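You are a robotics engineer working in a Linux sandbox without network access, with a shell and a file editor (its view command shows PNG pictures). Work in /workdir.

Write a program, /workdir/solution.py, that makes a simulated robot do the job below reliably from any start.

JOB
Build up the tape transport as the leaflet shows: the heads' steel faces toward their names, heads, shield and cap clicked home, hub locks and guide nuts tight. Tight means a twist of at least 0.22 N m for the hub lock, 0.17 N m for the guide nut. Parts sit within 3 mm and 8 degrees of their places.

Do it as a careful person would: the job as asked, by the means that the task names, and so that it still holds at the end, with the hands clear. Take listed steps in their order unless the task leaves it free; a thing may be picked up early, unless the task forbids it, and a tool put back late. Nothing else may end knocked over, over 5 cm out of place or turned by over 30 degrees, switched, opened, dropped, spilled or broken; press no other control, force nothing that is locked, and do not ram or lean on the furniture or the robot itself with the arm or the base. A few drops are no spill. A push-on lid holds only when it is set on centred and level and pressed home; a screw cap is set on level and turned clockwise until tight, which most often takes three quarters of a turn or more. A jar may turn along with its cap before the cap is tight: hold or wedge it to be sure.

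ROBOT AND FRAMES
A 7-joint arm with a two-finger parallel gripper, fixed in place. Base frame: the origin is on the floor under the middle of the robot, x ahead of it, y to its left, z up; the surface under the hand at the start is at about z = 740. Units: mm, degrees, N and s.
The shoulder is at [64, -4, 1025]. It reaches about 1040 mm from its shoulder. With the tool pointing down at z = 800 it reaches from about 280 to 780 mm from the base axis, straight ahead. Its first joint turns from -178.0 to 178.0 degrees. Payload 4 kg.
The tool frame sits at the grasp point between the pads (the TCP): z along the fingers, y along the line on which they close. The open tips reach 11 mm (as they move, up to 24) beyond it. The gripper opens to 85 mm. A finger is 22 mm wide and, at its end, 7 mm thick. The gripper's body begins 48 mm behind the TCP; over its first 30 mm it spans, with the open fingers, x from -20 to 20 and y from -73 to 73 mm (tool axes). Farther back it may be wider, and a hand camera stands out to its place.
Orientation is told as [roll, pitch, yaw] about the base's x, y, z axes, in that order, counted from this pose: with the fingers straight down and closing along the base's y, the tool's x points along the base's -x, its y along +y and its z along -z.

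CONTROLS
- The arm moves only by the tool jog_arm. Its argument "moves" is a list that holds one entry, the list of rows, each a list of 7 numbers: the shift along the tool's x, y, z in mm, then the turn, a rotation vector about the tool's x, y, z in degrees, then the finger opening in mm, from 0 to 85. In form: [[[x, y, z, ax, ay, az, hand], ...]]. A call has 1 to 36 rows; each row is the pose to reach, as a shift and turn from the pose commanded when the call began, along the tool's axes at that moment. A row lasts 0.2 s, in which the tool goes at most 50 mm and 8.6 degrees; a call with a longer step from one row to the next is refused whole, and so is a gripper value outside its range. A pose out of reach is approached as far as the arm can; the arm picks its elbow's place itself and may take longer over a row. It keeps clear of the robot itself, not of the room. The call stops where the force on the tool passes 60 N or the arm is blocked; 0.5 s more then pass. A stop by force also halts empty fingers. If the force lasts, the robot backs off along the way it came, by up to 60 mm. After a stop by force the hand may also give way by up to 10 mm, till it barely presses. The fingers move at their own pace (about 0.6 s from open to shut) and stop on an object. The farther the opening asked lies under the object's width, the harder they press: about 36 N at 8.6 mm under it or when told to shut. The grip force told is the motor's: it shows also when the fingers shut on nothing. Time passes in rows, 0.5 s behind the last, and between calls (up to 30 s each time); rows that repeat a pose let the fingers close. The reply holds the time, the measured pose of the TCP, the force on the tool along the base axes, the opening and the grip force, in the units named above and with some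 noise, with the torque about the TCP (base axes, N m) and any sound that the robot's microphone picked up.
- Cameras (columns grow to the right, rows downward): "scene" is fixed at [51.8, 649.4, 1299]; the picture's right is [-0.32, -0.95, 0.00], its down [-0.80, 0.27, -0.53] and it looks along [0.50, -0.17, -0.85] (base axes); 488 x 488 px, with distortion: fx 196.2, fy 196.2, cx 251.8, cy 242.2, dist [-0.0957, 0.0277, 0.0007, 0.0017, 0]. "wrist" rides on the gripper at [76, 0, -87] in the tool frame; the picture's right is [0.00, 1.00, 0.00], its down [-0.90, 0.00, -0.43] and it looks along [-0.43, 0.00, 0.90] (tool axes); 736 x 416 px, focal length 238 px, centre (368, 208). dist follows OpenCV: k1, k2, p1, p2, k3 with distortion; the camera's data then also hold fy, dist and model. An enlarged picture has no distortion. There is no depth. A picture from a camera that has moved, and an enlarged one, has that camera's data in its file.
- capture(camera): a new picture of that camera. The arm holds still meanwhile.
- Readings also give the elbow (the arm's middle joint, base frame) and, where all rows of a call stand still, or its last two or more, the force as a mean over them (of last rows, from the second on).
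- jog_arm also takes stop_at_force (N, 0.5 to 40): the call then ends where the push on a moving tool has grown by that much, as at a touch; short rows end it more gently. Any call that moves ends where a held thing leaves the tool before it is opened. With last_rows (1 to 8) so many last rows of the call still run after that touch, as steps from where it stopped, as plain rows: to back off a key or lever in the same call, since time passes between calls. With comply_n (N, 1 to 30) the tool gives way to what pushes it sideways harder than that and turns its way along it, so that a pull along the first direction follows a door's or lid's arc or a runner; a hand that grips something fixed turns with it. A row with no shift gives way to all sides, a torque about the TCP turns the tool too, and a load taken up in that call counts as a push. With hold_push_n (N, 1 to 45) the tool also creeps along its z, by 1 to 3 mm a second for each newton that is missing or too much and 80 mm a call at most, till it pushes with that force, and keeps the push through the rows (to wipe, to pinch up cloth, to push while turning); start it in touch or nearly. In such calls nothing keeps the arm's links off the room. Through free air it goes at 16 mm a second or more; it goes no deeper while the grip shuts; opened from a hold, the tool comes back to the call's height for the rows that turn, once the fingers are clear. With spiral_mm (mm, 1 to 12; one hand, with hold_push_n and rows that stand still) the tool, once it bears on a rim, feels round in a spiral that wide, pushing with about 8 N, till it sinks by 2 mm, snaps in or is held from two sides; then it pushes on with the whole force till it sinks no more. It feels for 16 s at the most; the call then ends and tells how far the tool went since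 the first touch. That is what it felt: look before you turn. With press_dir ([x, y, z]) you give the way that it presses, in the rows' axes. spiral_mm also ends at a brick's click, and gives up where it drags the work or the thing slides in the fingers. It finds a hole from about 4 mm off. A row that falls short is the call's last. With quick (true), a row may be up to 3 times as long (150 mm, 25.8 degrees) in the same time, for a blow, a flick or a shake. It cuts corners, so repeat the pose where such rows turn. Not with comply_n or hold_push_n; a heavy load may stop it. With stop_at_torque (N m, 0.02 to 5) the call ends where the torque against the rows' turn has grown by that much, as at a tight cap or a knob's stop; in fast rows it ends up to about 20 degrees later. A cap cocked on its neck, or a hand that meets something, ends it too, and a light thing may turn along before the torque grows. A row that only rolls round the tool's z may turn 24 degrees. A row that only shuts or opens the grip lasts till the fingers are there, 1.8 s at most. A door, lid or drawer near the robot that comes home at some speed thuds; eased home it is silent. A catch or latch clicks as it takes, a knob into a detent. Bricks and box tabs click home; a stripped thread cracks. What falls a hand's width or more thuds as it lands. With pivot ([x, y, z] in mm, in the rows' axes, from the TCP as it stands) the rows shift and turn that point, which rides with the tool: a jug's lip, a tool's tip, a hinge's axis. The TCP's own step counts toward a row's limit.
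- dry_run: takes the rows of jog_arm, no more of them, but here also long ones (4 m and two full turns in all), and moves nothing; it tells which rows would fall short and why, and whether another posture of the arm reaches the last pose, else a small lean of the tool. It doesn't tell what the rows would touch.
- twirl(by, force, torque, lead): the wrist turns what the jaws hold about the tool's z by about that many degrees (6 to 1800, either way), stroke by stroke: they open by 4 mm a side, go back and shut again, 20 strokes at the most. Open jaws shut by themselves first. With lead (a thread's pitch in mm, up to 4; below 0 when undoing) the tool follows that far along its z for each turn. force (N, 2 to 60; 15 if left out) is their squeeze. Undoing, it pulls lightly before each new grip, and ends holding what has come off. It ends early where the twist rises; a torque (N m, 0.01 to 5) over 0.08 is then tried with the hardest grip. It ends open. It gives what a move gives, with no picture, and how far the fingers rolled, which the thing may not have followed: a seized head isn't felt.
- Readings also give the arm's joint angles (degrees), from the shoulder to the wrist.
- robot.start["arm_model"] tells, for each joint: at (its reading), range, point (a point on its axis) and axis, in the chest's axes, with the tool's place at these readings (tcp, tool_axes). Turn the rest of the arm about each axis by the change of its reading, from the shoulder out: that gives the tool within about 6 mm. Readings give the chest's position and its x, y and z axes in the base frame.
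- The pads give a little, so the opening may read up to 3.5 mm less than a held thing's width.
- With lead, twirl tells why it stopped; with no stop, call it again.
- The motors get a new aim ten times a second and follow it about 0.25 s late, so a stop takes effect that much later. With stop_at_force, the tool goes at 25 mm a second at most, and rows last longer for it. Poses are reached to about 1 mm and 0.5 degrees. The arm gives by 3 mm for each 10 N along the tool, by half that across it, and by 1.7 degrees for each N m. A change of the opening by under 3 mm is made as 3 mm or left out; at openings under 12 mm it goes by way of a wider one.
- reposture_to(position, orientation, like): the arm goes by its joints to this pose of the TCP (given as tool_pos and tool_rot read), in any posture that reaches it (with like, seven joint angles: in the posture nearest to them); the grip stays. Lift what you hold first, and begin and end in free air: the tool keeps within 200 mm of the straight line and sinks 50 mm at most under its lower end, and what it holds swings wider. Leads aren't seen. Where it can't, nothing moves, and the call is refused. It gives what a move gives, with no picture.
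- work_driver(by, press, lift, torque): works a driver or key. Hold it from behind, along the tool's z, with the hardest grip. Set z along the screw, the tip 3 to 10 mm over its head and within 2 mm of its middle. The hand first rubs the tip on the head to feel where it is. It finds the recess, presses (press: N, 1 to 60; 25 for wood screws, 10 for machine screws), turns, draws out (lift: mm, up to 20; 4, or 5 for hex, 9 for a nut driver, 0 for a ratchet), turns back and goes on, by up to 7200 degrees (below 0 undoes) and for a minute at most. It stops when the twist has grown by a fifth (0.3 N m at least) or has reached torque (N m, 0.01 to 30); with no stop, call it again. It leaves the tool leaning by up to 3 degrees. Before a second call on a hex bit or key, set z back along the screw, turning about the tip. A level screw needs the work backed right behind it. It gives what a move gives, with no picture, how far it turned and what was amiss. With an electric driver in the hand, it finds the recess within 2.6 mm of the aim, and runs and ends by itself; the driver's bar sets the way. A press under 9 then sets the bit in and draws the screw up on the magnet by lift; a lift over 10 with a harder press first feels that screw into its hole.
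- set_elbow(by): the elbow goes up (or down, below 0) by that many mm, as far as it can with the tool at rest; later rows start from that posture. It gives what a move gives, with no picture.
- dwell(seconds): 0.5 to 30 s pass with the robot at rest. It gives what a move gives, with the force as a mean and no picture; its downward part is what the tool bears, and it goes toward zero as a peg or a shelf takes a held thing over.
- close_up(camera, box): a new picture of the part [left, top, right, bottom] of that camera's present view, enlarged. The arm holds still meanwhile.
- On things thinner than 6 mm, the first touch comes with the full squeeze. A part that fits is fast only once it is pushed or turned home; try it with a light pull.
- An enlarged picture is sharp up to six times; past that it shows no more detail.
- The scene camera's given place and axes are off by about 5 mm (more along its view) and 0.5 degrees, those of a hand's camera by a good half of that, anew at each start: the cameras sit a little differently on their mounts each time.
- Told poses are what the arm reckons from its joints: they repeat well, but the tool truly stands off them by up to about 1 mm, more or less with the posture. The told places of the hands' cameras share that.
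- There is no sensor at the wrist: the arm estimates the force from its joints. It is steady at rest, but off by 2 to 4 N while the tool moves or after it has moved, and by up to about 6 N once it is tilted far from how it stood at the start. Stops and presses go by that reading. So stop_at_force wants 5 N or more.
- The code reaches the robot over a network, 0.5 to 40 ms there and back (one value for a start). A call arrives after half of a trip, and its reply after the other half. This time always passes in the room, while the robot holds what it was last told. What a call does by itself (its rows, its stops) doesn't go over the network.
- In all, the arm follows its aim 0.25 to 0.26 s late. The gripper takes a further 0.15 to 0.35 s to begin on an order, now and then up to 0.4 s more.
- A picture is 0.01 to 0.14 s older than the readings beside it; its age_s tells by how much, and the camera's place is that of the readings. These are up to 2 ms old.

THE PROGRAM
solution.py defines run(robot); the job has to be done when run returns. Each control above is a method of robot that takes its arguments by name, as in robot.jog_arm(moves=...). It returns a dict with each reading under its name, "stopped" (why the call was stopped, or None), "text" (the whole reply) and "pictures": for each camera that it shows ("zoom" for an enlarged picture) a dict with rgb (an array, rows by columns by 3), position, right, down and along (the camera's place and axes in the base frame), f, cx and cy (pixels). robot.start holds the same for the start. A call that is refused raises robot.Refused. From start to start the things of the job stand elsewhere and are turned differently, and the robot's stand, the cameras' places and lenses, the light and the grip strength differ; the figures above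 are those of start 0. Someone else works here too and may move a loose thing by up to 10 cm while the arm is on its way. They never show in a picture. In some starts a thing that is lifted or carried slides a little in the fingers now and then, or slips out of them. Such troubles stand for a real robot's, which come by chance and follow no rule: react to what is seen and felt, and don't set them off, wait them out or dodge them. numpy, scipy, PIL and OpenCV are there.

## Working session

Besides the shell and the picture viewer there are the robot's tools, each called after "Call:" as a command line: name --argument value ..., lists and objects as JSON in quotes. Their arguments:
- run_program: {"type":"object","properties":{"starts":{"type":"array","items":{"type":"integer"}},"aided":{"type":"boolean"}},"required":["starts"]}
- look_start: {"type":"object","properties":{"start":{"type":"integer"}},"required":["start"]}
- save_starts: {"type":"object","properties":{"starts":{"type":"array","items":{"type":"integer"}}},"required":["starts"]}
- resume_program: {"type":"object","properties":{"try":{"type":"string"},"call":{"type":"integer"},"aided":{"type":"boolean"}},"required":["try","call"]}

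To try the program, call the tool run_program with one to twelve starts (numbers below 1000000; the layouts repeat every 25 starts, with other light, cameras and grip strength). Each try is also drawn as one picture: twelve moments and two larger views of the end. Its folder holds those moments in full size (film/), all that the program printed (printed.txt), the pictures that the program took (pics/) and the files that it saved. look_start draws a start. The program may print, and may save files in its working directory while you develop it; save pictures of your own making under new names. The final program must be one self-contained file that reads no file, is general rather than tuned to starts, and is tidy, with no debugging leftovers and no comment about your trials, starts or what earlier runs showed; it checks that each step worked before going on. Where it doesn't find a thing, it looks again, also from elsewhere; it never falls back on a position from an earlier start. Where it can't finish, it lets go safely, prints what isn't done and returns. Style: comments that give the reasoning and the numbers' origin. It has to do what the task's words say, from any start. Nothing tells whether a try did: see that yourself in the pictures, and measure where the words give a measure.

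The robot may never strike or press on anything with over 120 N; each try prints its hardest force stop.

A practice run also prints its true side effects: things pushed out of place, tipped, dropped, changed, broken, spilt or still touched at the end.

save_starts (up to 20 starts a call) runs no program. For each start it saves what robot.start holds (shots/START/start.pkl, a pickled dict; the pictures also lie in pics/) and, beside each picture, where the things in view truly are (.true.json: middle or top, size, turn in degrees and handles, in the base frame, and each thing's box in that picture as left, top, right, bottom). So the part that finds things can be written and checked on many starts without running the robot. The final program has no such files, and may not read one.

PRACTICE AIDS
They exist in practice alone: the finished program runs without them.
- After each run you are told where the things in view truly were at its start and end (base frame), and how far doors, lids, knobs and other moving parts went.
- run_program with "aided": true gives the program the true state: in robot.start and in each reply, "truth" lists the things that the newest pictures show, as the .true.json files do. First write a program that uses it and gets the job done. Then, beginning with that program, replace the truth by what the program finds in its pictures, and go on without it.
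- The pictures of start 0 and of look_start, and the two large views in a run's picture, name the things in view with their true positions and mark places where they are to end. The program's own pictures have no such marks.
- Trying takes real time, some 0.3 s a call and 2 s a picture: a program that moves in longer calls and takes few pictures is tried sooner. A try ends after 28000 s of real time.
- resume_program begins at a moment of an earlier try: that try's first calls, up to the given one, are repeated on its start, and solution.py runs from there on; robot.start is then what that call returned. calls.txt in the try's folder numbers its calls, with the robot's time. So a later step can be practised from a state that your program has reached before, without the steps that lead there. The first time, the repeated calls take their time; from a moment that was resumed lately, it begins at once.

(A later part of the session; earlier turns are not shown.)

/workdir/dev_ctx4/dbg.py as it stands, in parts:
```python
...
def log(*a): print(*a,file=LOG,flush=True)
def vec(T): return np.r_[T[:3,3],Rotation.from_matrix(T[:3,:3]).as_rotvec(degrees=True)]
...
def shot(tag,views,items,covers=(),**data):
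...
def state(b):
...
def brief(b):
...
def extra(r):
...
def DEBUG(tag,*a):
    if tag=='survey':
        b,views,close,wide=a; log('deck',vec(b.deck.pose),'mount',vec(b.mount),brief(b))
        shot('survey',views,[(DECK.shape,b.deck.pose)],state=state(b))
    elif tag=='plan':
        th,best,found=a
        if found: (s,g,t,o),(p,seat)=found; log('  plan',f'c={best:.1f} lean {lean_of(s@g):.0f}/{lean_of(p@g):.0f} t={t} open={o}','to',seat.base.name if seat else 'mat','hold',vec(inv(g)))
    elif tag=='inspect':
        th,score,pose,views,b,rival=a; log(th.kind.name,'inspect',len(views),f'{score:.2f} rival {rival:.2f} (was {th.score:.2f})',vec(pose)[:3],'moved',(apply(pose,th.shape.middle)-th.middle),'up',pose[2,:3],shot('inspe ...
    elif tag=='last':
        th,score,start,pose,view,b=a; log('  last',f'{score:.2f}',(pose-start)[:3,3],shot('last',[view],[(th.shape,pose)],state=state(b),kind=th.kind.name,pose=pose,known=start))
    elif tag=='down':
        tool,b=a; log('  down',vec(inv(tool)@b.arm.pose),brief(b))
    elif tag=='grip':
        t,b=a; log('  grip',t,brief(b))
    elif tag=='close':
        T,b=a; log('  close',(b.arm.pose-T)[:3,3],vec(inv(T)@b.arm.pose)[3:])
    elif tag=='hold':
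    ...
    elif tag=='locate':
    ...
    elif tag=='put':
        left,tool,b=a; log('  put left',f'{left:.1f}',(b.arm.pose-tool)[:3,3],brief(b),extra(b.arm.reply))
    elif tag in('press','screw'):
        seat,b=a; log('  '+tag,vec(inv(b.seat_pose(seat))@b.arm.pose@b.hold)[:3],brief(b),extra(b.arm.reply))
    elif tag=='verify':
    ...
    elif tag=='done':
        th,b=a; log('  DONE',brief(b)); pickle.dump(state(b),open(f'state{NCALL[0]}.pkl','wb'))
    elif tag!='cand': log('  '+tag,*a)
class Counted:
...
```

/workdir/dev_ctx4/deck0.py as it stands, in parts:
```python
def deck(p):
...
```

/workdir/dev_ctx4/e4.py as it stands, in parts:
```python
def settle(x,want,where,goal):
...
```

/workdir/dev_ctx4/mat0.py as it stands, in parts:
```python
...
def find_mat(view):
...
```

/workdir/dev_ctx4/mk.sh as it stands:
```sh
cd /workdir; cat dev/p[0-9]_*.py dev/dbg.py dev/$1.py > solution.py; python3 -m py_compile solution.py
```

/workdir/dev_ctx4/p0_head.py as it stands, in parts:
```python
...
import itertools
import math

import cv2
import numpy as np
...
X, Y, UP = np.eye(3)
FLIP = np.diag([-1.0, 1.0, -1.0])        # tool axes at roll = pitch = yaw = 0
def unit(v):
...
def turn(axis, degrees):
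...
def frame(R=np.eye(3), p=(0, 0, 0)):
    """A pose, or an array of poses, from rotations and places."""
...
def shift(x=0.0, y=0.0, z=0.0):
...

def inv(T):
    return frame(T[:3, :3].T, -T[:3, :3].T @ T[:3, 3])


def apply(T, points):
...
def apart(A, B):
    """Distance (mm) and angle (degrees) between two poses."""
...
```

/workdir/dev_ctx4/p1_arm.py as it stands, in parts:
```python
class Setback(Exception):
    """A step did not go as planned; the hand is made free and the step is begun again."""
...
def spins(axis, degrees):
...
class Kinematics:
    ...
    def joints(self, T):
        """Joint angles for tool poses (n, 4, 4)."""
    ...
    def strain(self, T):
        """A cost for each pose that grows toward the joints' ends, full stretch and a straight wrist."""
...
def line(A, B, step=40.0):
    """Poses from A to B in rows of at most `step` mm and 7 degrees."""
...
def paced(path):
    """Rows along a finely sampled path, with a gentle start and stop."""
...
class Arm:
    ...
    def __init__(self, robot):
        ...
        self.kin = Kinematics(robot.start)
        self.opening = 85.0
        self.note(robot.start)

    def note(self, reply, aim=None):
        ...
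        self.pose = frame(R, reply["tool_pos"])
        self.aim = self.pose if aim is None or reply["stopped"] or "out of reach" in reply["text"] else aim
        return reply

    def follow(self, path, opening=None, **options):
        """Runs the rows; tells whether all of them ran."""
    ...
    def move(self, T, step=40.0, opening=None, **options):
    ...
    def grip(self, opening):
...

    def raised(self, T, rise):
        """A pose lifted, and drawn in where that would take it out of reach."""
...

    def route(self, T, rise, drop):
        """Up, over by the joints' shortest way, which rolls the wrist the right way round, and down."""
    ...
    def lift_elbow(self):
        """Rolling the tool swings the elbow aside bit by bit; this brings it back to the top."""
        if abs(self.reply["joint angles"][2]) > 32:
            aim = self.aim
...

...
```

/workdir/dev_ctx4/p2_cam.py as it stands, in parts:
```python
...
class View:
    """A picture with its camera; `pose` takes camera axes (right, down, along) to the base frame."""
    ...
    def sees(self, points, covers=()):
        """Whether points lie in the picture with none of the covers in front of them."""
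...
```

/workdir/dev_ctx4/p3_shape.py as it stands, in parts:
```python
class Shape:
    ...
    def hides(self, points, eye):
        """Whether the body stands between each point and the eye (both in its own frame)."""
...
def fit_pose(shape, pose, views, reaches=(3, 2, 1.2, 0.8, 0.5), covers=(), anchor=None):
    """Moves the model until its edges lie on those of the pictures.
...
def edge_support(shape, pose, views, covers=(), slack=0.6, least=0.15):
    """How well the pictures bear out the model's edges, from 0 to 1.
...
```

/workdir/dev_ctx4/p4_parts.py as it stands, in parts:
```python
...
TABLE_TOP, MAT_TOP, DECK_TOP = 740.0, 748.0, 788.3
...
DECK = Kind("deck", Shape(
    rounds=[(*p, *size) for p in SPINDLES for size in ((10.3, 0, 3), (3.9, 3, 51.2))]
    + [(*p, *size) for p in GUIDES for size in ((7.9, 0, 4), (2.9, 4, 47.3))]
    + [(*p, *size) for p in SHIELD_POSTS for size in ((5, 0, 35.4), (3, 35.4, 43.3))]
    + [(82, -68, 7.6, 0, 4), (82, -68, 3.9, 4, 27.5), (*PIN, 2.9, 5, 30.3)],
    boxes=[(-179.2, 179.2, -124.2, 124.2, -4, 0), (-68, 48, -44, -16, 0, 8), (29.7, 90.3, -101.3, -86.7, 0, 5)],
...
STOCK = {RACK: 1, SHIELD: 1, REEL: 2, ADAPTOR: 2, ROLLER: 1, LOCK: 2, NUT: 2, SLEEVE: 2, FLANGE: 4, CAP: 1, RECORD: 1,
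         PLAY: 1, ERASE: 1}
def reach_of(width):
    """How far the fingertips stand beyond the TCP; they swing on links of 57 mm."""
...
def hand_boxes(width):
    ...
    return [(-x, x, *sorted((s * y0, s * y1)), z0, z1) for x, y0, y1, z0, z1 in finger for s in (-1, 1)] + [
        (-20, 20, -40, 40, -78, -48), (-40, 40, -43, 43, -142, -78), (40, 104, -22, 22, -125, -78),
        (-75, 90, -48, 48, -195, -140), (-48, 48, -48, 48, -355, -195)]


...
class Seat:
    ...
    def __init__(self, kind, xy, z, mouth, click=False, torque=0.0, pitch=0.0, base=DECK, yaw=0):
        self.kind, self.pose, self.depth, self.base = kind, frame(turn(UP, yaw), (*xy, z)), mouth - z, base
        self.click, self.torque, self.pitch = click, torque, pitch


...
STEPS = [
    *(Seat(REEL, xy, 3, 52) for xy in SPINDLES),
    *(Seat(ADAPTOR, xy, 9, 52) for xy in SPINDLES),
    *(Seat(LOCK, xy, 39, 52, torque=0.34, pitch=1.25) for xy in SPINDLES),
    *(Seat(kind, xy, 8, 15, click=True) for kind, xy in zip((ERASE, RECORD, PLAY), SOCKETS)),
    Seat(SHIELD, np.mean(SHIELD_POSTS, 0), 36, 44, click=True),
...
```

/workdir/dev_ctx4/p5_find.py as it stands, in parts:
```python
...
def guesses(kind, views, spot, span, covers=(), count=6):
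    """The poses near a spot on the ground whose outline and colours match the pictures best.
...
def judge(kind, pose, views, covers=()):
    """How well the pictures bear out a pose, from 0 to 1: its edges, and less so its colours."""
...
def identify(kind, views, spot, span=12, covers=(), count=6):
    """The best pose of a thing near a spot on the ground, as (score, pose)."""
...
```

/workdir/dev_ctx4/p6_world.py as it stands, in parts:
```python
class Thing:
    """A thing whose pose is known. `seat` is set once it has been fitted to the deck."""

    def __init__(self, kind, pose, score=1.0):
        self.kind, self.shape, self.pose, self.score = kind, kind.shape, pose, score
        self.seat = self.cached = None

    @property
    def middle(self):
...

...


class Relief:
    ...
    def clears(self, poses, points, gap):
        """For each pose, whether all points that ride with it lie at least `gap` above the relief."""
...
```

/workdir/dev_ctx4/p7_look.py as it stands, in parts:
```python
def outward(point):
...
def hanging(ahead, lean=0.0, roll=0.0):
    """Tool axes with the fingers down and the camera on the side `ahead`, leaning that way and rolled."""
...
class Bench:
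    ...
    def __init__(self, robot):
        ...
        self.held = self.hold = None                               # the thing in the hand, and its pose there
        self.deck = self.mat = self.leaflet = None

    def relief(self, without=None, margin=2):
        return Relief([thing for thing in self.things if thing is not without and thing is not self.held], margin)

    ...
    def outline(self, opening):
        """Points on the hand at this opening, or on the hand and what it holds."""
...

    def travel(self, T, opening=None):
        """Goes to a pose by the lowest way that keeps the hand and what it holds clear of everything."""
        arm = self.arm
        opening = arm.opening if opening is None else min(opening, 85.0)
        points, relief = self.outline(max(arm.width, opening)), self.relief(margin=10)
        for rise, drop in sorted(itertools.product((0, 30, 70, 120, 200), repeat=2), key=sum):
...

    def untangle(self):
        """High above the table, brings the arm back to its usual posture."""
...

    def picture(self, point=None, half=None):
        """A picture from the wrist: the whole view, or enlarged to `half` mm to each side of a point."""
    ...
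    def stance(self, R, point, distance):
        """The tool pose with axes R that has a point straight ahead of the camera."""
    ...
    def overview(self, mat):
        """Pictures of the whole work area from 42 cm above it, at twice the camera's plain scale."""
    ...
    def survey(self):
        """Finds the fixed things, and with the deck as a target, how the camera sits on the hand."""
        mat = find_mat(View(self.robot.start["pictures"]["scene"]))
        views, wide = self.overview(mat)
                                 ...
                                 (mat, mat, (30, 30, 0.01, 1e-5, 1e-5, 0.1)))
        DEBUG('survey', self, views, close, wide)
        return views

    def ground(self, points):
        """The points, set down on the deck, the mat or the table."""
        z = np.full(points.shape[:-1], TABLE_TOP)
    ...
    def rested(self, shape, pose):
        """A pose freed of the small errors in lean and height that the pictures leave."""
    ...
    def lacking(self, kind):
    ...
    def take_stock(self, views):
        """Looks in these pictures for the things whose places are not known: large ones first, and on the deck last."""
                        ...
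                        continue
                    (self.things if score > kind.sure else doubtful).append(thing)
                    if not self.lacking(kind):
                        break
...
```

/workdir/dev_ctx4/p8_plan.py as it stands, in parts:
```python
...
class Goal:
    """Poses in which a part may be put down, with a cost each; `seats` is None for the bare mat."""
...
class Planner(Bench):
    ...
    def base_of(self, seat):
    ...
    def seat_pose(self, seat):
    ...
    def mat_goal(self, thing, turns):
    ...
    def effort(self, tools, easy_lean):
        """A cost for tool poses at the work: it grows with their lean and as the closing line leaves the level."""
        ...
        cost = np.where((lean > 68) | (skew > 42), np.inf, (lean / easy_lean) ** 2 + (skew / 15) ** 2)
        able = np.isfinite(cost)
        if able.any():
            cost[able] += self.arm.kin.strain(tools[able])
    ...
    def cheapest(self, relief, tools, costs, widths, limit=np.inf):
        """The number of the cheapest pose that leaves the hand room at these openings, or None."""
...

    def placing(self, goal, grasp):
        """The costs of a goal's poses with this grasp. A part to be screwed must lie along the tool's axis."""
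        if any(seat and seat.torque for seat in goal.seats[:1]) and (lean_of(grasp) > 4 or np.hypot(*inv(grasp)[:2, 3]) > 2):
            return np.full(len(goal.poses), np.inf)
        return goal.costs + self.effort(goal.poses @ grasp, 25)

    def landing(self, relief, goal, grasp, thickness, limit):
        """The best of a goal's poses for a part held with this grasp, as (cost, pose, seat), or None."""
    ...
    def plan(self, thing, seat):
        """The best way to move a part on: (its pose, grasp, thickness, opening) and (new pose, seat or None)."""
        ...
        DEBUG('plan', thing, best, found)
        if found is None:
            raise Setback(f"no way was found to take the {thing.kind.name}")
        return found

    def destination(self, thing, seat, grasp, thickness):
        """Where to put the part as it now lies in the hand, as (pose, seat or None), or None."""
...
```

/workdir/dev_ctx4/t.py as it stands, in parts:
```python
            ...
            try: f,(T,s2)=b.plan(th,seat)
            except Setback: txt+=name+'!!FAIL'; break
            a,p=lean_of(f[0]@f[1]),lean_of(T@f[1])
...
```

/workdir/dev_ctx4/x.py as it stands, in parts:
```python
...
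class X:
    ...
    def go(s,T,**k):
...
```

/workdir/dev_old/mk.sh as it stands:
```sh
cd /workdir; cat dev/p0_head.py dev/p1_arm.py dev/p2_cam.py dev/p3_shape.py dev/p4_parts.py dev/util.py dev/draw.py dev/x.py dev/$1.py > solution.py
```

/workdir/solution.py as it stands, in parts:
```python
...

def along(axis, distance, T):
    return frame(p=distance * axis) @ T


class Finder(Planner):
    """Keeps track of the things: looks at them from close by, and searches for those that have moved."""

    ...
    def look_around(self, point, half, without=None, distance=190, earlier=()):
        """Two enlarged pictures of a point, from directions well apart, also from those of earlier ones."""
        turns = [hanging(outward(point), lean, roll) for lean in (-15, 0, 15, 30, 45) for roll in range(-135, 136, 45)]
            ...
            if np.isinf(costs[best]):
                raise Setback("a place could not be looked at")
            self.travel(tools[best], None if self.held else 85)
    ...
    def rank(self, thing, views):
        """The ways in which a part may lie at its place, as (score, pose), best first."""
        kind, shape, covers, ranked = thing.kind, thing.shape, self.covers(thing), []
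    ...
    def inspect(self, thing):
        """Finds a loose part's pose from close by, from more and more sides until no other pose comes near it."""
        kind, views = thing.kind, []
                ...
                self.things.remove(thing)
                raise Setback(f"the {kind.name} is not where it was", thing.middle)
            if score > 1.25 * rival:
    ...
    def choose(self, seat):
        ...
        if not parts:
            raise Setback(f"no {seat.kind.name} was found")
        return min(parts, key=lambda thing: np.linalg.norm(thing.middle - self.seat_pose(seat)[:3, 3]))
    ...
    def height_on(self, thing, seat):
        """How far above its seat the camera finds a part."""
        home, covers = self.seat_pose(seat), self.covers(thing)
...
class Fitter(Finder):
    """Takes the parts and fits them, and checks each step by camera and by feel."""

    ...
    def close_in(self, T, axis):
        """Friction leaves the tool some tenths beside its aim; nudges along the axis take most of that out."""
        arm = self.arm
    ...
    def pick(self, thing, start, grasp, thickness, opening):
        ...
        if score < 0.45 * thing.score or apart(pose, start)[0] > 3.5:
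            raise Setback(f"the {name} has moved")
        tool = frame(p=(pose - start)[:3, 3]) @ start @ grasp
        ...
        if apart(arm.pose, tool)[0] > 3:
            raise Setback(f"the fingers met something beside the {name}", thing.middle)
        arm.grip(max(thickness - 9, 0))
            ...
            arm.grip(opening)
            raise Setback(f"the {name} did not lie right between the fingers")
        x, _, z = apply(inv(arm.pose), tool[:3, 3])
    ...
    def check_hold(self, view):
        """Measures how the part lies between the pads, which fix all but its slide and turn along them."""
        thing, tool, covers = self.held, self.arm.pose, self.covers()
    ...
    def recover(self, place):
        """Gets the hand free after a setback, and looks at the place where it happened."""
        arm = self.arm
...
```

View /workdir/view/a.png

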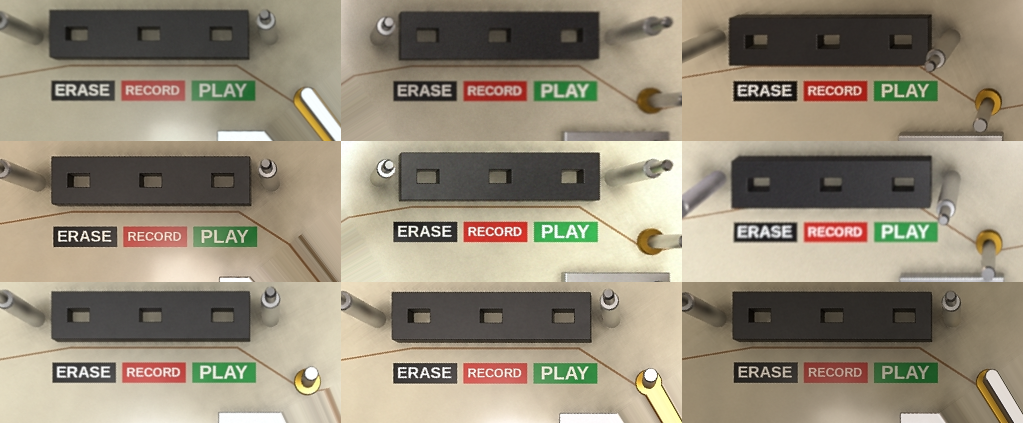

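```bash
cd /workdir; python3 - <<'EOF'
import re
def sub(f,a,b,n=1):
    s=open(f).read(); assert s.count(a)>=1,(f,a); open(f,'w').write(s.replace(a,b) if n==0 else s.replace(a,b,n))
sub('dev/p0_head.py','import math\n','import math\nimport re\n')
sub('dev/p1_arm.py','''        self.opening = 85.0
        self.note(robot.start)
''','''        self.opening, self.clicked = 85.0, False
        self.note(robot.start)
''')
sub('dev/p1_arm.py','''        self.aim = self.pose if aim is None''','''        self.clicked |= bool(re.search("heard.*snap", reply["text"]))
        self.aim = self.pose if aim is None''')
sub('dev/p1_arm.py','''    def raised(self''','''    def push(self, way, force):
        """Pushes on until something clicks, or with that force; then takes the load off again."""
        for _ in range(6):
            more = force + way @ self.reply["force"]
            if self.clicked or more < 3 or not self.move(along(way, 7, self.aim), 0.8, stop_at_force=min(max(more, 7), 40)):
                break
            DEBUG('push', self)
        self.move(self.pose)

    def feel(self, way, force):
        """Feels round for the hole, and pushes into it."""
        self.note(self.robot.jog_arm(moves=[[[0, 0, 0, 0, 0, 0, self.opening]] * 4], hold_push_n=force, spiral_mm=4,
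                                     press_dir=(way @ self.aim[:3, :3]).tolist()))

    def raised(self''')
sub('dev/p0_head.py','def inv(T):','''def along(axis, distance, T):
    return frame(p=distance * axis) @ T


def inv(T):''')
sub('dev/p4_parts.py','(-20, 20, -40, 40, -78, -48)','(-20, 20, -40, 40, -78, -54)')
sub('dev/p4_parts.py','''        self.kind, self.pose, self.depth, self.base = kind, frame(turn(UP, yaw), (*xy, z)), mouth - z, base
''','''        self.kind, self.pose, self.mouth, self.base = kind, frame(turn(UP, yaw), (*xy, z)), mouth, base
        self.depth = mouth - z
''')
sub('dev/p6_world.py','''`seat` is set once it has been fitted to the deck."""''','''`seat` is set while it sits on one, `fast` once it is clicked in or tight."""''')
sub('dev/p6_world.py','''        self.seat = self.cached = None
''','''        self.seat = self.cached = None
        self.fast = False
''')
# bench
sub('dev/p7_look.py','''        self.deck = self.mat = self.leaflet = None
''','''        self.deck = self.mat = self.leaflet = None
        self.mistaken = []                                         # finds that a close look did not bear out
        self.snags = []                                            # tool poses with which a part could not be taken
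''')
s=open('dev/p7_look.py').read()
a=s.index('    def travel('); b=s.index('    def untangle(')
s=s[:a]+'''    def travel(self, T, opening=None, least_rise=0.0):
        """Goes to a pose by the lowest way that keeps the hand and what it holds clear of everything."""
        arm = self.arm
        opening = arm.opening if opening is None else min(opening, 85.0)
        points, relief = self.outline(max(arm.width, opening)), self.relief(margin=10)
        for retry in (False, True):
            if retry or np.abs(arm.kin.joints(arm.pose[None])[0] - arm.reply["joint angles"]).max() > 60:
                self.untangle()
            for rise, drop in sorted(itertools.product((0, 30, 70, 120, 200), repeat=2), key=sum):
                up, over, down = arm.route(T, max(rise, least_rise), drop)
                if relief.clears(np.array([up[-1], *over[::6], down[0]]), points, 14).all():
                    break
            if arm.follow(paced(up + over + down) + [T], opening):
                return arm.lift_elbow()
            if arm.reply["stopped"]:
                raise Setback("the hand was stopped on its way", arm.pose[:3, 3])
        raise Setback("a pose was out of reach")

'''+s[b:]
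s=s.replace('''        arm = self.arm
        arm.move(arm.raised(arm.aim, max(1020''','''        arm = self.arm
        DEBUG('untangle', arm.reply["joint angles"], arm.kin.joints(arm.pose[None])[0], arm.reply["text"][-200:])
        arm.move(arm.raised(arm.aim, max(1020''')
s=s.replace('''mat = find_mat(View(self.robot.start["pictures"]["scene"]))''','''mat = find_mat(View(self.robot.capture(camera="scene")["pictures"]["scene"]))''')
s=s.replace('''        DEBUG('survey', self, views, close, wide)
        return views
''','''        DEBUG('survey', self, views, close, wide)
        if edge_support(DECK.shape, self.deck.pose, close) < 0.4:
            raise Setback("the pictures of the deck did not agree")
        self.take_stock(views)
''')
s=s.replace('''                    (self.things if score > kind.sure else doubtful).append(thing)
''','''                    if score > kind.sure:
                        self.things.append(thing)
                    elif all(other.kind is not kind or np.linalg.norm(other.middle - thing.middle) > 15 for other in self.mistaken):
                        doubtful.append(thing)
''')
open('dev/p7_look.py','w').write(s)
# planner
s=open('dev/p8_plan.py').read()
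s=s[:s.index('    def destination(')].rstrip()+'\n\n\n'
a=s.index('    def placing('); b=s.index('    def landing(')
s=s[:a]+'''    def placing(self, goal, grasp):
        """The costs of a goal's poses for a part held with this grasp."""
        return goal.costs + self.effort(goal.poses @ grasp, 25)

'''+s[b:]
s=s.replace('''        able = np.isfinite(cost)
''','''        for T in self.snags:
            cost += 6 * (np.linalg.norm(tools[:, :3, 3] - T[:3, 3], axis=1) < 25) * (np.abs(tools[:, :3, 1] @ T[:3, 1]) > 0.9)
        able = np.isfinite(cost)
''')
s=s.replace('''        if found is None:
            raise''','''        if found is None:
            self.snags.append(frame(turn(X, 90), thing.middle))
            raise''')
open('dev/p8_plan.py','w').write(s)
EOF
cat > dev/p9_work.py <<'EOF'
# What is known before a fit, as spreads along and about three axes (mm, radians). They are set about ten
# times tighter than the true doubt, as the many points of one edge don't err independently.
RESTING = (3, 3, 0.02, 0.002, 0.002, 0.05)             # on the ground: free to slide and turn there
STANDING = (0.3, 0.3, 0.03, 0.0002, 0.0002, 0.002)     # the deck or the rack, since it was last measured
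SEATED = (0.3, 0.3, 1, 0.02, 0.02, 0.02)               # on a post: free to slide along it
GRIPPED = (1, 0.1, 0.02, 0.001, 0.01, 0.002)           # between the pads, in the tool's axes


class Finder(Planner):
    """Keeps track of the things: looks at them from close by, and searches for those that have moved."""

    def loose(self, kind=None):
        return [thing for thing in self.things if thing.kind.grips and thing is not self.held
                and kind in (None, thing.kind) and not (thing.seat and thing.seat.base is DECK)]

    def look_around(self, point, half, without=None, distance=190, earlier=()):
        """Two enlarged pictures of a point, from directions well apart, also from those of earlier ones."""
        turns = [hanging(outward(point), lean, roll) for lean in (-15, 0, 15, 30, 45) for roll in range(-135, 136, 45)]
        tools = np.array([self.stance(R, point, distance + more) for more in (0, 80) for R in turns])
        eyes, rolls = (tools @ self.camera)[:, :3, 3], self.arm.kin.joints(tools)[:, 6]
        sights = unit(eyes - point)
        costs = self.arm.kin.strain(tools) + np.repeat((0, 1.5), len(turns)) + ((1 - sights[:, 2]) / 0.25) ** 2
        costs[~self.relief(margin=10).clears(tools, self.outline(85), 20)] = np.inf
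        for shape, pose in self.covers(without):
            costs += 6 * shape.hides(apply(inv(pose), point), apply(inv(pose), eyes))
        views = []
        for _ in range(2):
            again = sum(10 * np.exp((sights @ unit(view.pose[:3, 3] - point) - 1) / 0.09) for view in (*earlier, *views))
            best = np.argmin(costs + again + np.abs(rolls - self.arm.reply["joint angles"][6]) / 150)
            if np.isinf(costs[best]):
                raise Setback("a place could not be looked at")
            self.travel(tools[best], None if self.held else 85)
            views.append(self.picture(point, half))
        return views

    def review(self, views, without=None):
        """Corrects the poses of the loose things that two of these pictures show, and forgets those that are gone."""
        for thing in self.loose():
            covers, points = self.covers(thing), apply(thing.pose, thing.shape.points[::10])
            showing = [view for view in views if view.sees(points, covers).mean() > 0.8]
            if thing is not without and not thing.seat and len(showing) > 1:
                pose = settle(thing.shape, thing.pose, showing, covers, reach=4)
                score = judge(thing.kind, pose, showing, covers)
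                DEBUG('review', thing.kind.name, round(score, 2), round(thing.score, 2), (pose - thing.pose)[:3, 3])
                if score > 0.8 * thing.kind.sure:
                    thing.pose = self.rested(thing.shape, pose)
                elif score < 0.4 * thing.kind.sure:
                    self.things.remove(thing)

    def rank(self, thing, views):
        """The ways in which a part may lie at its place, as (score, pose), best first."""
        kind, shape, covers, ranked = thing.kind, thing.shape, self.covers(thing), []
        for guess in (thing.pose, *guesses(kind, views, self.ground(thing.middle), 16, covers, 4 if kind.round else 10)):
            free = settle(shape, guess, views, covers)
            pose = self.rested(shape, free)
            pose = fit_pose(shape, pose, views, (1.5, 1, 0.6), covers, (pose, np.eye(4), RESTING))
            ranked += [(judge(kind, pose, views, covers), pose), (0.85 * judge(kind, free, views, covers), free)]
        return sorted(ranked, key=lambda found: -found[0])

    def inspect(self, thing):
        """Finds a loose part's pose from close by, from more and more sides until no other pose comes near it."""
        kind, views = thing.kind, []
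        for _ in range(3):
            views += self.look_around(thing.middle, thing.shape.size + 60, thing, earlier=views)
            self.review(views[-2:], thing)
            (score, pose), *others = self.rank(thing, views)
            rival = max((other for other, T in others if min(apart(T, U)[1] for U in pose @ kind.alike) > 25), default=0)
            DEBUG('inspect', thing, score, pose, views, self, rival)
            if score < 0.5 * kind.sure or score > max(1.25 * rival, 0.85 * kind.sure):
                break
        if score < 0.7 * kind.sure:
            self.things.remove(thing)
            self.mistaken.append(thing)
            raise Setback(f"the {kind.name} is not where it was", thing.middle)
        thing.pose, thing.score = pose, score

    def search(self, place=None):
        """Looks for the things whose places are not known: round a place, or over the whole table."""
        views = self.overview(self.mat.pose)[0] if place is None else self.look_around(self.ground(place), 190, distance=300)
        self.review(views)
        self.take_stock(views)
        DEBUG('search', self, views)

    def choose(self, seat):
        """The loose part of the right kind that lies nearest to its seat; those that gave trouble come last."""
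        ring = [(-250, 0), (250, 0), (0, -150), (0, 170), (-380, -120), (380, -120), (-420, 140), (420, 140), (-560, 0), (560, 0)]
        for place in (None, *apply(self.mat.pose, [(x, y, 0) for x, y in ring])):
            if not self.loose(seat.kind) and (place is None or np.hypot(*place[:2]) < 1000):
                self.search(place)
        if not self.loose(seat.kind):
            self.mistaken.clear()
            raise Setback(f"no {seat.kind.name} was found")
        return min(self.loose(seat.kind), key=lambda thing: np.linalg.norm(thing.middle - self.seat_pose(seat)[:3, 3])
                   + 1000 * sum(np.linalg.norm(thing.middle - T[:3, 3]) < 45 for T in self.snags))

    def locate(self, base, views, guess=None):
        """Measures where the deck or the rack stands, and tells whether that worked; what sits on it goes along."""
        covers, guess = self.covers(base), base.pose if guess is None else guess
        pose = fit_pose(base.shape, guess, views, (3, 2, 1.2, 0.8, 0.5), covers, (guess, guess, STANDING))
        score = edge_support(base.shape, pose, views, covers, least=0.03)
        DEBUG('locate', base, score, pose, views, covers, self)
        if score > 0.4:
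            for thing in self.things:
                if thing.seat and thing.seat.base is base.kind:
                    thing.pose = pose @ inv(base.pose) @ thing.pose
            base.pose = pose
        return score > 0.4

    def find_again(self, base):
        """Looks for the deck or the rack from high above."""
        views = self.look_around(base.middle, base.shape.size + 80, base, distance=340)
        if not self.locate(base, views):
            _, guess = identify(base.kind, views, np.r_[base.middle[:2], MAT_TOP], 120, count=3)
            if not self.locate(base, views, guess):
                raise Setback(f"the {base.kind.name} was not found")

    def height_on(self, thing, seat):
        """How far above its seat the camera finds a part."""
        home, covers, found = self.seat_pose(seat), self.covers(thing), []
        views = self.look_around(thing.middle, 1.5 * thing.shape.size + 30, thing)
        for height in np.arange(0, seat.depth + 3, 3):
            guess = home @ shift(z=height)
            pose = fit_pose(thing.shape, guess, views, (2, 1.2, 0.7), covers, (guess, guess, SEATED))
            found.append((judge(thing.kind, pose, views, covers), pose))
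        score, pose = max(found, key=lambda item: item[0])
        DEBUG('verify', thing, score, home, pose, views, self, [round(s, 2) for s, _ in found])
        x, y, height = apply(inv(home), pose[:3, 3])
        if not thing.fast and (score < 0.6 * thing.kind.sure or math.hypot(x, y) > 3.5):
            self.things.remove(thing)
            raise Setback(f"the {thing.kind.name} is not on its seat", home[:3, 3])
        thing.pose = home @ shift(z=height * (height > 1.5))
        return height


class Fitter(Finder):
    """Takes the parts and fits them, and checks each step by camera and by feel."""

    thickness = 0.0        # the opening read with the part in the hand

    def slipped(self):
        return self.arm.width < self.thickness - 4

    def close_in(self, T, axis):
        """Friction leaves the tool some tenths beside its aim; nudges along the axis take most of that out."""
        arm = self.arm
        if not arm.follow(line(arm.aim, T, 12) + [T]):
            raise Setback("the hand was stopped on its way down", T[:3, 3])
        for _ in range(3):
            miss = T[:3, 3] - arm.pose[:3, 3]
            if np.linalg.norm(np.cross(miss, axis)) < 0.25:
                break
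            aim = frame(p=0.7 * miss) @ arm.aim
            arm.follow([along(axis, 2, aim), aim, aim])
        DEBUG('close', T, self)

    def descend(self, tool):
        """Brings the open fingers down round a part, feeling for anything in their way."""
        arm = self.arm
        for force in (8, 12):          # the second try rules out a stop by the force reading's own drift
            if arm.pose[2, 3] < tool[2, 3] + 23 or arm.move(shift(z=22) @ tool, 10, stop_at_force=force):
                arm.move(frame(p=(tool - arm.pose)[:3, 3]) @ arm.aim, 2.5, stop_at_force=force)
            DEBUG('down', tool, self)
            if apart(arm.pose, tool)[0] < 2.5:
                return
        self.snags.append(tool)
        raise Setback("the fingers met something", tool[:3, 3])

    def pick(self, thing, start, grasp, thickness, opening):
        arm, covers, name = self.arm, self.covers(thing), thing.kind.name
        self.travel(shift(z=40) @ start @ grasp, opening)
        view = self.picture(thing.middle, 1.8 * thing.shape.size + 8)
        pose = fit_pose(thing.shape, start, [view], (2.5, 1.5, 0.9, 0.5), covers, (start, np.eye(4), RESTING))
        score = judge(thing.kind, pose, [view], covers)
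        DEBUG('last', thing, score, start, pose, view, self)
        if score < 0.45 * thing.score or apart(pose, start)[0] > 3.5:
            self.snags.append(start @ grasp)
            raise Setback(f"the {name} has moved")
        tool = frame(p=(pose - start)[:3, 3]) @ start @ grasp
        self.descend(tool)
        arm.grip(max(thickness - 9, 0))
        DEBUG('grip', thickness, self)
        if not -3.5 < arm.width - thickness < 2:
            arm.grip(opening)
            self.snags.append(tool)
            raise Setback(f"the {name} did not lie right between the fingers")
        x, _, z = apply(inv(arm.pose), tool[:3, 3])
        self.held, self.hold, self.thickness, thing.seat = thing, shift(x=x, z=z) @ inv(grasp), arm.width, None
        arm.clicked = False
        arm.move(shift(z=25) @ arm.aim, 6)

    def check_hold(self, view):
        """Measures how the part lies between the pads, which fix all but its slide and turn along them."""
        thing, tool, covers = self.held, self.arm.pose, self.covers()
        known, _ = tool @ self.hold, view.covers.pop()
        pose = fit_pose(thing.shape, known, [view], (2.5, 1.5, 0.9, 0.5), covers, (known, tool, GRIPPED))
        score = judge(thing.kind, pose, [view], covers)
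        DEBUG('hold', thing, score, known, pose, view, self)
        self.hold = inv(tool) @ pose
        view.covers.append((thing.shape, pose))

    def line_up(self, base, local, depth):
        """Brings the held part over its place on a base, measures both, and gives the tool's pose for that place."""
        arm = self.arm
        height = max(depth + 12, 62 - local[2, 3]) if base is self.deck else depth + 12       # the posts are 52 mm high
        for found in (base is self.mat, True):
            hover = along(base.pose[:3, 2], height, base.pose @ local @ inv(self.hold))
            if not self.slipped():
                self.travel(hover, least_rise=max(0, hover[2, 3] - arm.aim[2, 3]))
            if self.slipped():
                raise Setback(f"the {self.held.kind.name} slipped out")
            view = self.picture(apply(arm.pose @ self.hold, self.held.shape.middle), 1.8 * self.held.shape.size + 10)
            self.check_hold(view)
            if base is self.mat or self.locate(base, [view, self.picture(apply(base.pose, local[:3, 3]), 190)]) or found:
                return base.pose @ local @ inv(self.hold)
            self.find_again(base)

    def put(self, pose, seat):
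        """Lowers the held part to a pose on a seat or on the mat, and lets go."""
        arm, thing, base = self.arm, self.held, self.base_of(seat) if seat else self.mat
        local = inv(base.pose) @ pose
        depth = seat.mouth - local[2, 3] if seat else 0

        def left():
            return axis @ (arm.pose - tool)[:3, 3]

        for blind in (False, True, True):
            tool, axis = self.line_up(base, local, depth), base.pose[:3, 2]
            self.close_in(along(axis, depth + 4, tool), axis)
            for force in (7, 11):
                if left() > 1.5 and not self.slipped():
                    arm.move(along(axis, -left() - 1.5, arm.aim), 1.3, stop_at_force=force)
                    DEBUG('put', left(), tool, self)
            if blind and left() > depth - 4 and not self.slipped():
                arm.feel(-axis, 25 if seat.click else 8)
                DEBUG('put', left(), tool, self)
            if seat and seat.click and not self.slipped():
                arm.push(-axis, 36)        # push fits take up to 30 N
                DEBUG('put', left(), tool, self)
            if not seat and left() > 4:
                raise Setback("something lies on the chosen spot", pose[:3, 3])
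            if not seat or arm.clicked or self.slipped() or left() < depth - 4:
                return self.let_go(seat)
        raise Setback(f"the {thing.kind.name} would not go onto its seat")

    def let_go(self, seat):
        arm, thing = self.arm, self.held
        thing.pose = self.seat_pose(seat) if seat else self.rested(thing.shape, arm.pose @ self.hold)
        thing.seat, thing.fast, self.held = seat, arm.clicked and seat is not None and seat.click, None
        arm.grip(self.thickness + 8)
        arm.move(shift(z=30 + (seat.depth if seat else 0)) @ arm.aim, 10)

    def set_down(self):
        """Lays the held part on an open spot of the mat, the way it hangs in the hand."""
        thing = self.held
        goal = self.mat_goal(thing, spins(UP, range(0, 360, 30)) @ (self.arm.pose @ self.hold)[:3, :3])
        for gap in (0, 4, 10, 20):        # the fingertips may stand out below it
            put = self.landing(self.relief(thing), Goal(shift(z=gap) @ goal.poses, goal.costs), inv(self.hold), self.thickness, 99)
            if put is not None:
                return self.put(*put[1:])
        raise Setback(f"no spot was found for the {thing.kind.name}")

    def bring(self, seat):
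        """Gets a part onto its seat, by way of the mat or the rack where it has to be taken anew."""
        for _ in range(4):
            thing = self.choose(seat)
            if thing.seat:
                self.height_on(thing, thing.seat)
            else:
                self.inspect(thing)
            taking, putting = self.plan(thing, seat)
            self.pick(thing, *taking)
            self.put(*putting)
            if thing.seat is seat:
                return thing
        raise Setback(f"the {seat.kind.name} could not be turned the right way")

    def straddle(self, thing, seat, tips, opening):
        """Brings the fingertips to a height over a seat, with the tool along its post."""
        local = seat.pose @ shift(z=tips + reach_of(opening)) @ frame(spins(UP, range(0, 360, 15)) @ FLIP)
        tools = self.deck.pose @ local
        best = self.cheapest(self.relief(thing, margin=1), tools, self.effort(tools, 25), [opening])
        if best is None:
            raise Setback(f"there is no room for the hand at the {thing.kind.name}")
        self.travel(shift(z=35) @ tools[best], opening)
        self.locate(self.deck, [self.picture(thing.middle, 190)])
        self.descend(self.deck.pose @ local[best])

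    def screw(self, thing, seat, height):
        """Turns a part down its thread until the twist rises; each call gives it two and a half turns."""
        self.straddle(thing, seat, height + 3.5, thing.kind.grips[0][3] + 12)
        for _ in range(3):
            stopped = self.arm.note(self.robot.twirl(by=1800, force=20, torque=seat.torque, lead=seat.pitch))["stopped"]
            DEBUG('screw', seat, self)
            if stopped:
                break
        thing.fast = "torque" in (stopped or "")
        self.arm.move(shift(z=35) @ self.arm.aim, 10)

    def push_home(self, thing, seat, height):
        """Pushes on a part's top with the fingertips, to both sides of its post; tells whether it is home then."""
        arm, home, top = self.arm, self.seat_pose(seat), thing.shape.points[:, 2].max()
        self.straddle(thing, seat, height + top + 5, 12)
        arm.clicked = False
        arm.push(-home[:3, 2], 36 if seat.click else 12)
        left = apply(inv(home) @ arm.pose, reach_of(12) * UP)[2] - top
        DEBUG('pushed', left, self.arm.clicked)
        thing.fast = arm.clicked if seat.click else left < 1.5
        arm.move(shift(z=30 + seat.depth) @ arm.aim, 10)
        return thing.fast

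    def fit(self, seat):
        """One step of the leaflet: done when the camera, the click or the twist says so."""
        thing = next((thing for thing in self.things if thing.seat is seat), None) or self.bring(seat)
        for _ in range(3):
            height = self.height_on(thing, seat)
            if seat.torque:
                if thing.fast and height < 2.5:
                    return
                self.screw(thing, seat, height)
            elif thing.fast or (height < 1.5 and not seat.click) or self.push_home(thing, seat, height):
                return
        if not seat.torque:
            thing.seat = None          # it is taken off and put on anew
        raise Setback(f"the {thing.kind.name} did not go home")

    def recover(self, place):
        """Gets the hand free after a setback, and looks at the place where it happened."""
        arm = self.arm
        if self.held and self.slipped():
            thing, place = self.held, apply(arm.pose @ self.hold, self.held.shape.middle)
            seat = next(seat for seat in STEPS if not any(other.seat is seat for other in self.things))
            if seat.kind is thing.kind and np.hypot(*apply(inv(self.seat_pose(seat)), place)[:2]) < 8:
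                return self.let_go(seat)         # it may have dropped onto its post
            self.things.remove(thing)
            self.held = None
        arm.move(arm.raised(arm.aim, 30), 10)
        if place is not None and self.deck:
            self.search(place)
        if self.held:
            self.set_down()

    def persist(self, step, *args):
        """Begins a step again after each setback, up to ten times; tells whether it got done."""
        place = None
        for attempt in range(10):
            try:
                if attempt:
                    self.recover(place)
                step(*args)
                DEBUG('done', self)
                return True
            except (Setback, self.robot.Refused) as trouble:
                print("Setback:", trouble)
                DEBUG('setback', trouble, self)
                place = getattr(trouble, "place", None)
        return False

    def withdraw(self):
        """Puts down whatever is still in the hand, and lifts the hand clear."""
        if self.held:
            self.persist(self.recover, None)
        self.arm.move(self.arm.raised(self.arm.aim, max(1020 - self.arm.aim[2, 3], 1)))


def run(robot):
    fitter, steps = Fitter(robot), list(STEPS)
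    if fitter.persist(fitter.survey):
        while steps and fitter.persist(fitter.fit, steps[0]):
            steps.pop(0)
    fitter.withdraw()
    print("Not fitted: " + ", ".join(seat.kind.name for seat in steps) if steps else "All parts are fitted.")
EOF
python3 - <<'EOF'
f='/workdir/dev/dbg.py'; s=open(f).read()
s=s.replace("""log('deck',vec(b.deck.pose),'mount',vec(b.mount),brief(b))""","""log('deck',vec(b.deck.pose),'mount',vec(b.mount),f'{edge_support(DECK.shape,b.deck.pose,close):.2f}',brief(b))""")
s=s.replace("""    elif tag in('press','screw'):
        seat,b=a; log('  '+tag,vec(inv(b.seat_pose(seat))@b.arm.pose@b.hold)[:3],brief(b),extra(b.arm.reply))""","""    elif tag=='screw':
        seat,b=a; log('  '+tag,vec(inv(b.seat_pose(seat))@b.arm.pose)[:3],brief(b),extra(b.arm.reply))
    elif tag=='push':
        arm,=a; log('  push',(arm.aim-arm.pose)[:3,3],arm.reply['force'],arm.clicked,arm.width)
    elif tag=='setback':
        e,b=a; log('SETBACK',e,brief(b),b.arm.pose[:3,3],extra(b.arm.reply))
    elif tag=='search':
        b,views=a; log('  search; lacking',{k.name:b.lacking(k) for k in STOCK if b.lacking(k)},shot('search',views,[(t.shape,t.pose) for t in b.loose()],state=state(b)))""")
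s=s.replace("th,b=a; log('  DONE',brief(b));","b,=a; log('  DONE',brief(b),b.arm.reply['gripper_force'],_time.strftime('%H:%M:%S'),{k.name:b.lacking(k) for k in STOCK if b.lacking(k)});")
s=s.replace("log('  grip',t,brief(b))","log('  grip',t,brief(b),b.arm.reply['gripper_force'])")
open(f,'w').write(s)
EOF
cat > dev/e9.py <<'EOF'
real_run=run
def run(robot):
    pickle.dump(robot.start,open('start.pkl','wb')); real_run(Counted(robot))
EOF
cat > dev/l.sh <<'EOF'
# l.sh [n-th last run] : short log
cd /workdir; d=$(ls -d runs/* | tail -${1:-1} | head -1); echo $d; grep -v "review\|  close\|  down\|  grip\|  push " $d/log.txt | sed 's/stopped in row \([0-9]*\): the force on the tool changed by as much as was asked; th/stop\1/; s/call=/c/; s/  */ /g' | cut -c1-${2:-150}
EOF
sh dev/mk.sh e9
```

```text
(no output)
```

Call:
run_program --starts '[0]'

```text
start 0: the program ran to its end; ended at 809 s after 356 calls; force stops 0; side effects: tr play is still touched; picture: runs/032_start0/film.png
truly, at the start (base frame, mm): transport deck middle [389.0, 375.0, 794.0], turned -45.0 degrees; reel table middle [276.0, 622.0, 758.0], turned -45.0 degrees; hub adaptor middle [186.0, 725.0, 763.0], turned 64.0 degrees; guide flange middle [214.0, 521.0, 752.0], turned -33.0 degrees; guide flange middle [178.0, 595.0, 752.0], turned -45.0 degrees; guide sleeve middle [143.0, 517.0, 756.0], turned 53.0 degrees; reel table middle [636.0, 262.0, 758.0], turned -45.0 degrees; hub adaptor middle [719.0, 179.0, 763.0], turned -45.0 degrees; guide flange middle [744.0, 322.0, 744.0], turned 88.0 degrees; guide flange middle [576.0, 130.0, 752.0], turned 172.0 degrees; guide sleeve middle [771.0, 274.0, 748.0], turned -89.0 degrees; pinch roller middle [636.0,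 97.0, 756.0], turned -109.0 degrees; hub lock middle [141.0, 637.0, 756.0], turned -75.0 degrees; guide nut middle [18.0, 602.0, 754.0], turned -110.0 degrees; hub lock middle [713.0, 78.0, 756.0], turned -19.0 degrees; guide nut middle [787.0, 143.0, 752.0], turned -101.0 degrees
truly, at the end (base frame, mm): transport deck middle [389.0, 375.0, 794.0], turned -45.0 degrees; reel table middle [365.0, 493.0, 801.0], turned -60.0 degrees; hub adaptor middle [365.0, 493.0, 812.0], turned 49.0 degrees; guide flange middle [214.0, 521.0, 752.0], turned -33.0 degrees; guide flange middle [178.0, 595.0, 752.0], turned -45.0 degrees; guide sleeve middle [143.0, 517.0, 756.0], turned 53.0 degrees; reel table middle [507.0, 351.0, 801.0], turned -30.0 degrees; hub adaptor middle [507.0, 351.0, 812.0], turned -15.0 degrees; guide flange middle [744.0, 322.0, 744.0], turned 88.0 degrees; guide flange middle [576.0, 130.0, 752.0], turned 172.0 degrees; pinch roller middle [636.0, 97.0, 756.0], turned -109.0 degrees; hub lock middle [365.0, 492.0, 835.0], turned -118.0 degrees; guide nut middle [18.0, 602.0, 754.0], turned -110.0 degrees; hub lock middle [506.0, 351.0, 835.0], turned 9.0 degrees; black erase head middle [331.0, 390.0, 803.0], turned -45.0 degrees; red record head middle [360.0, 360.0, 803.0], turned -46.0 degrees
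Setback: it found no way there; nothing moved
Setback: it found no way there; nothing moved
Setback: it found no way there; nothing moved
Setback: it found no way there; nothing moved
Setback: it found no way there; nothing moved
Setback: it found no way there; nothing moved
Setback: it found no way there; nothing moved
Setback: it found no way there; nothing moved
Setback: it found no way there; nothing moved
Setback: it found no way there; nothing moved
Setback: it found no way there; nothing moved
Setback: it found no way there; nothing moved
Setback: it found no way there; nothing moved
Setback: it found no way there; nothing moved
Setback: it found no way there; nothing moved
Setback: it found no way there; nothing moved
Setback: it found no way there; nothing moved
Setback: it found no way there; nothing moved
Setback: it found no way there; nothing moved
Setback: it found no way there; nothing moved
Not fitted: play head, shield, guide flange, guide flange, guide sleeve, guide sleeve, guide flange, guide flange, guide nut, guide nut, pinch roller, cap
```

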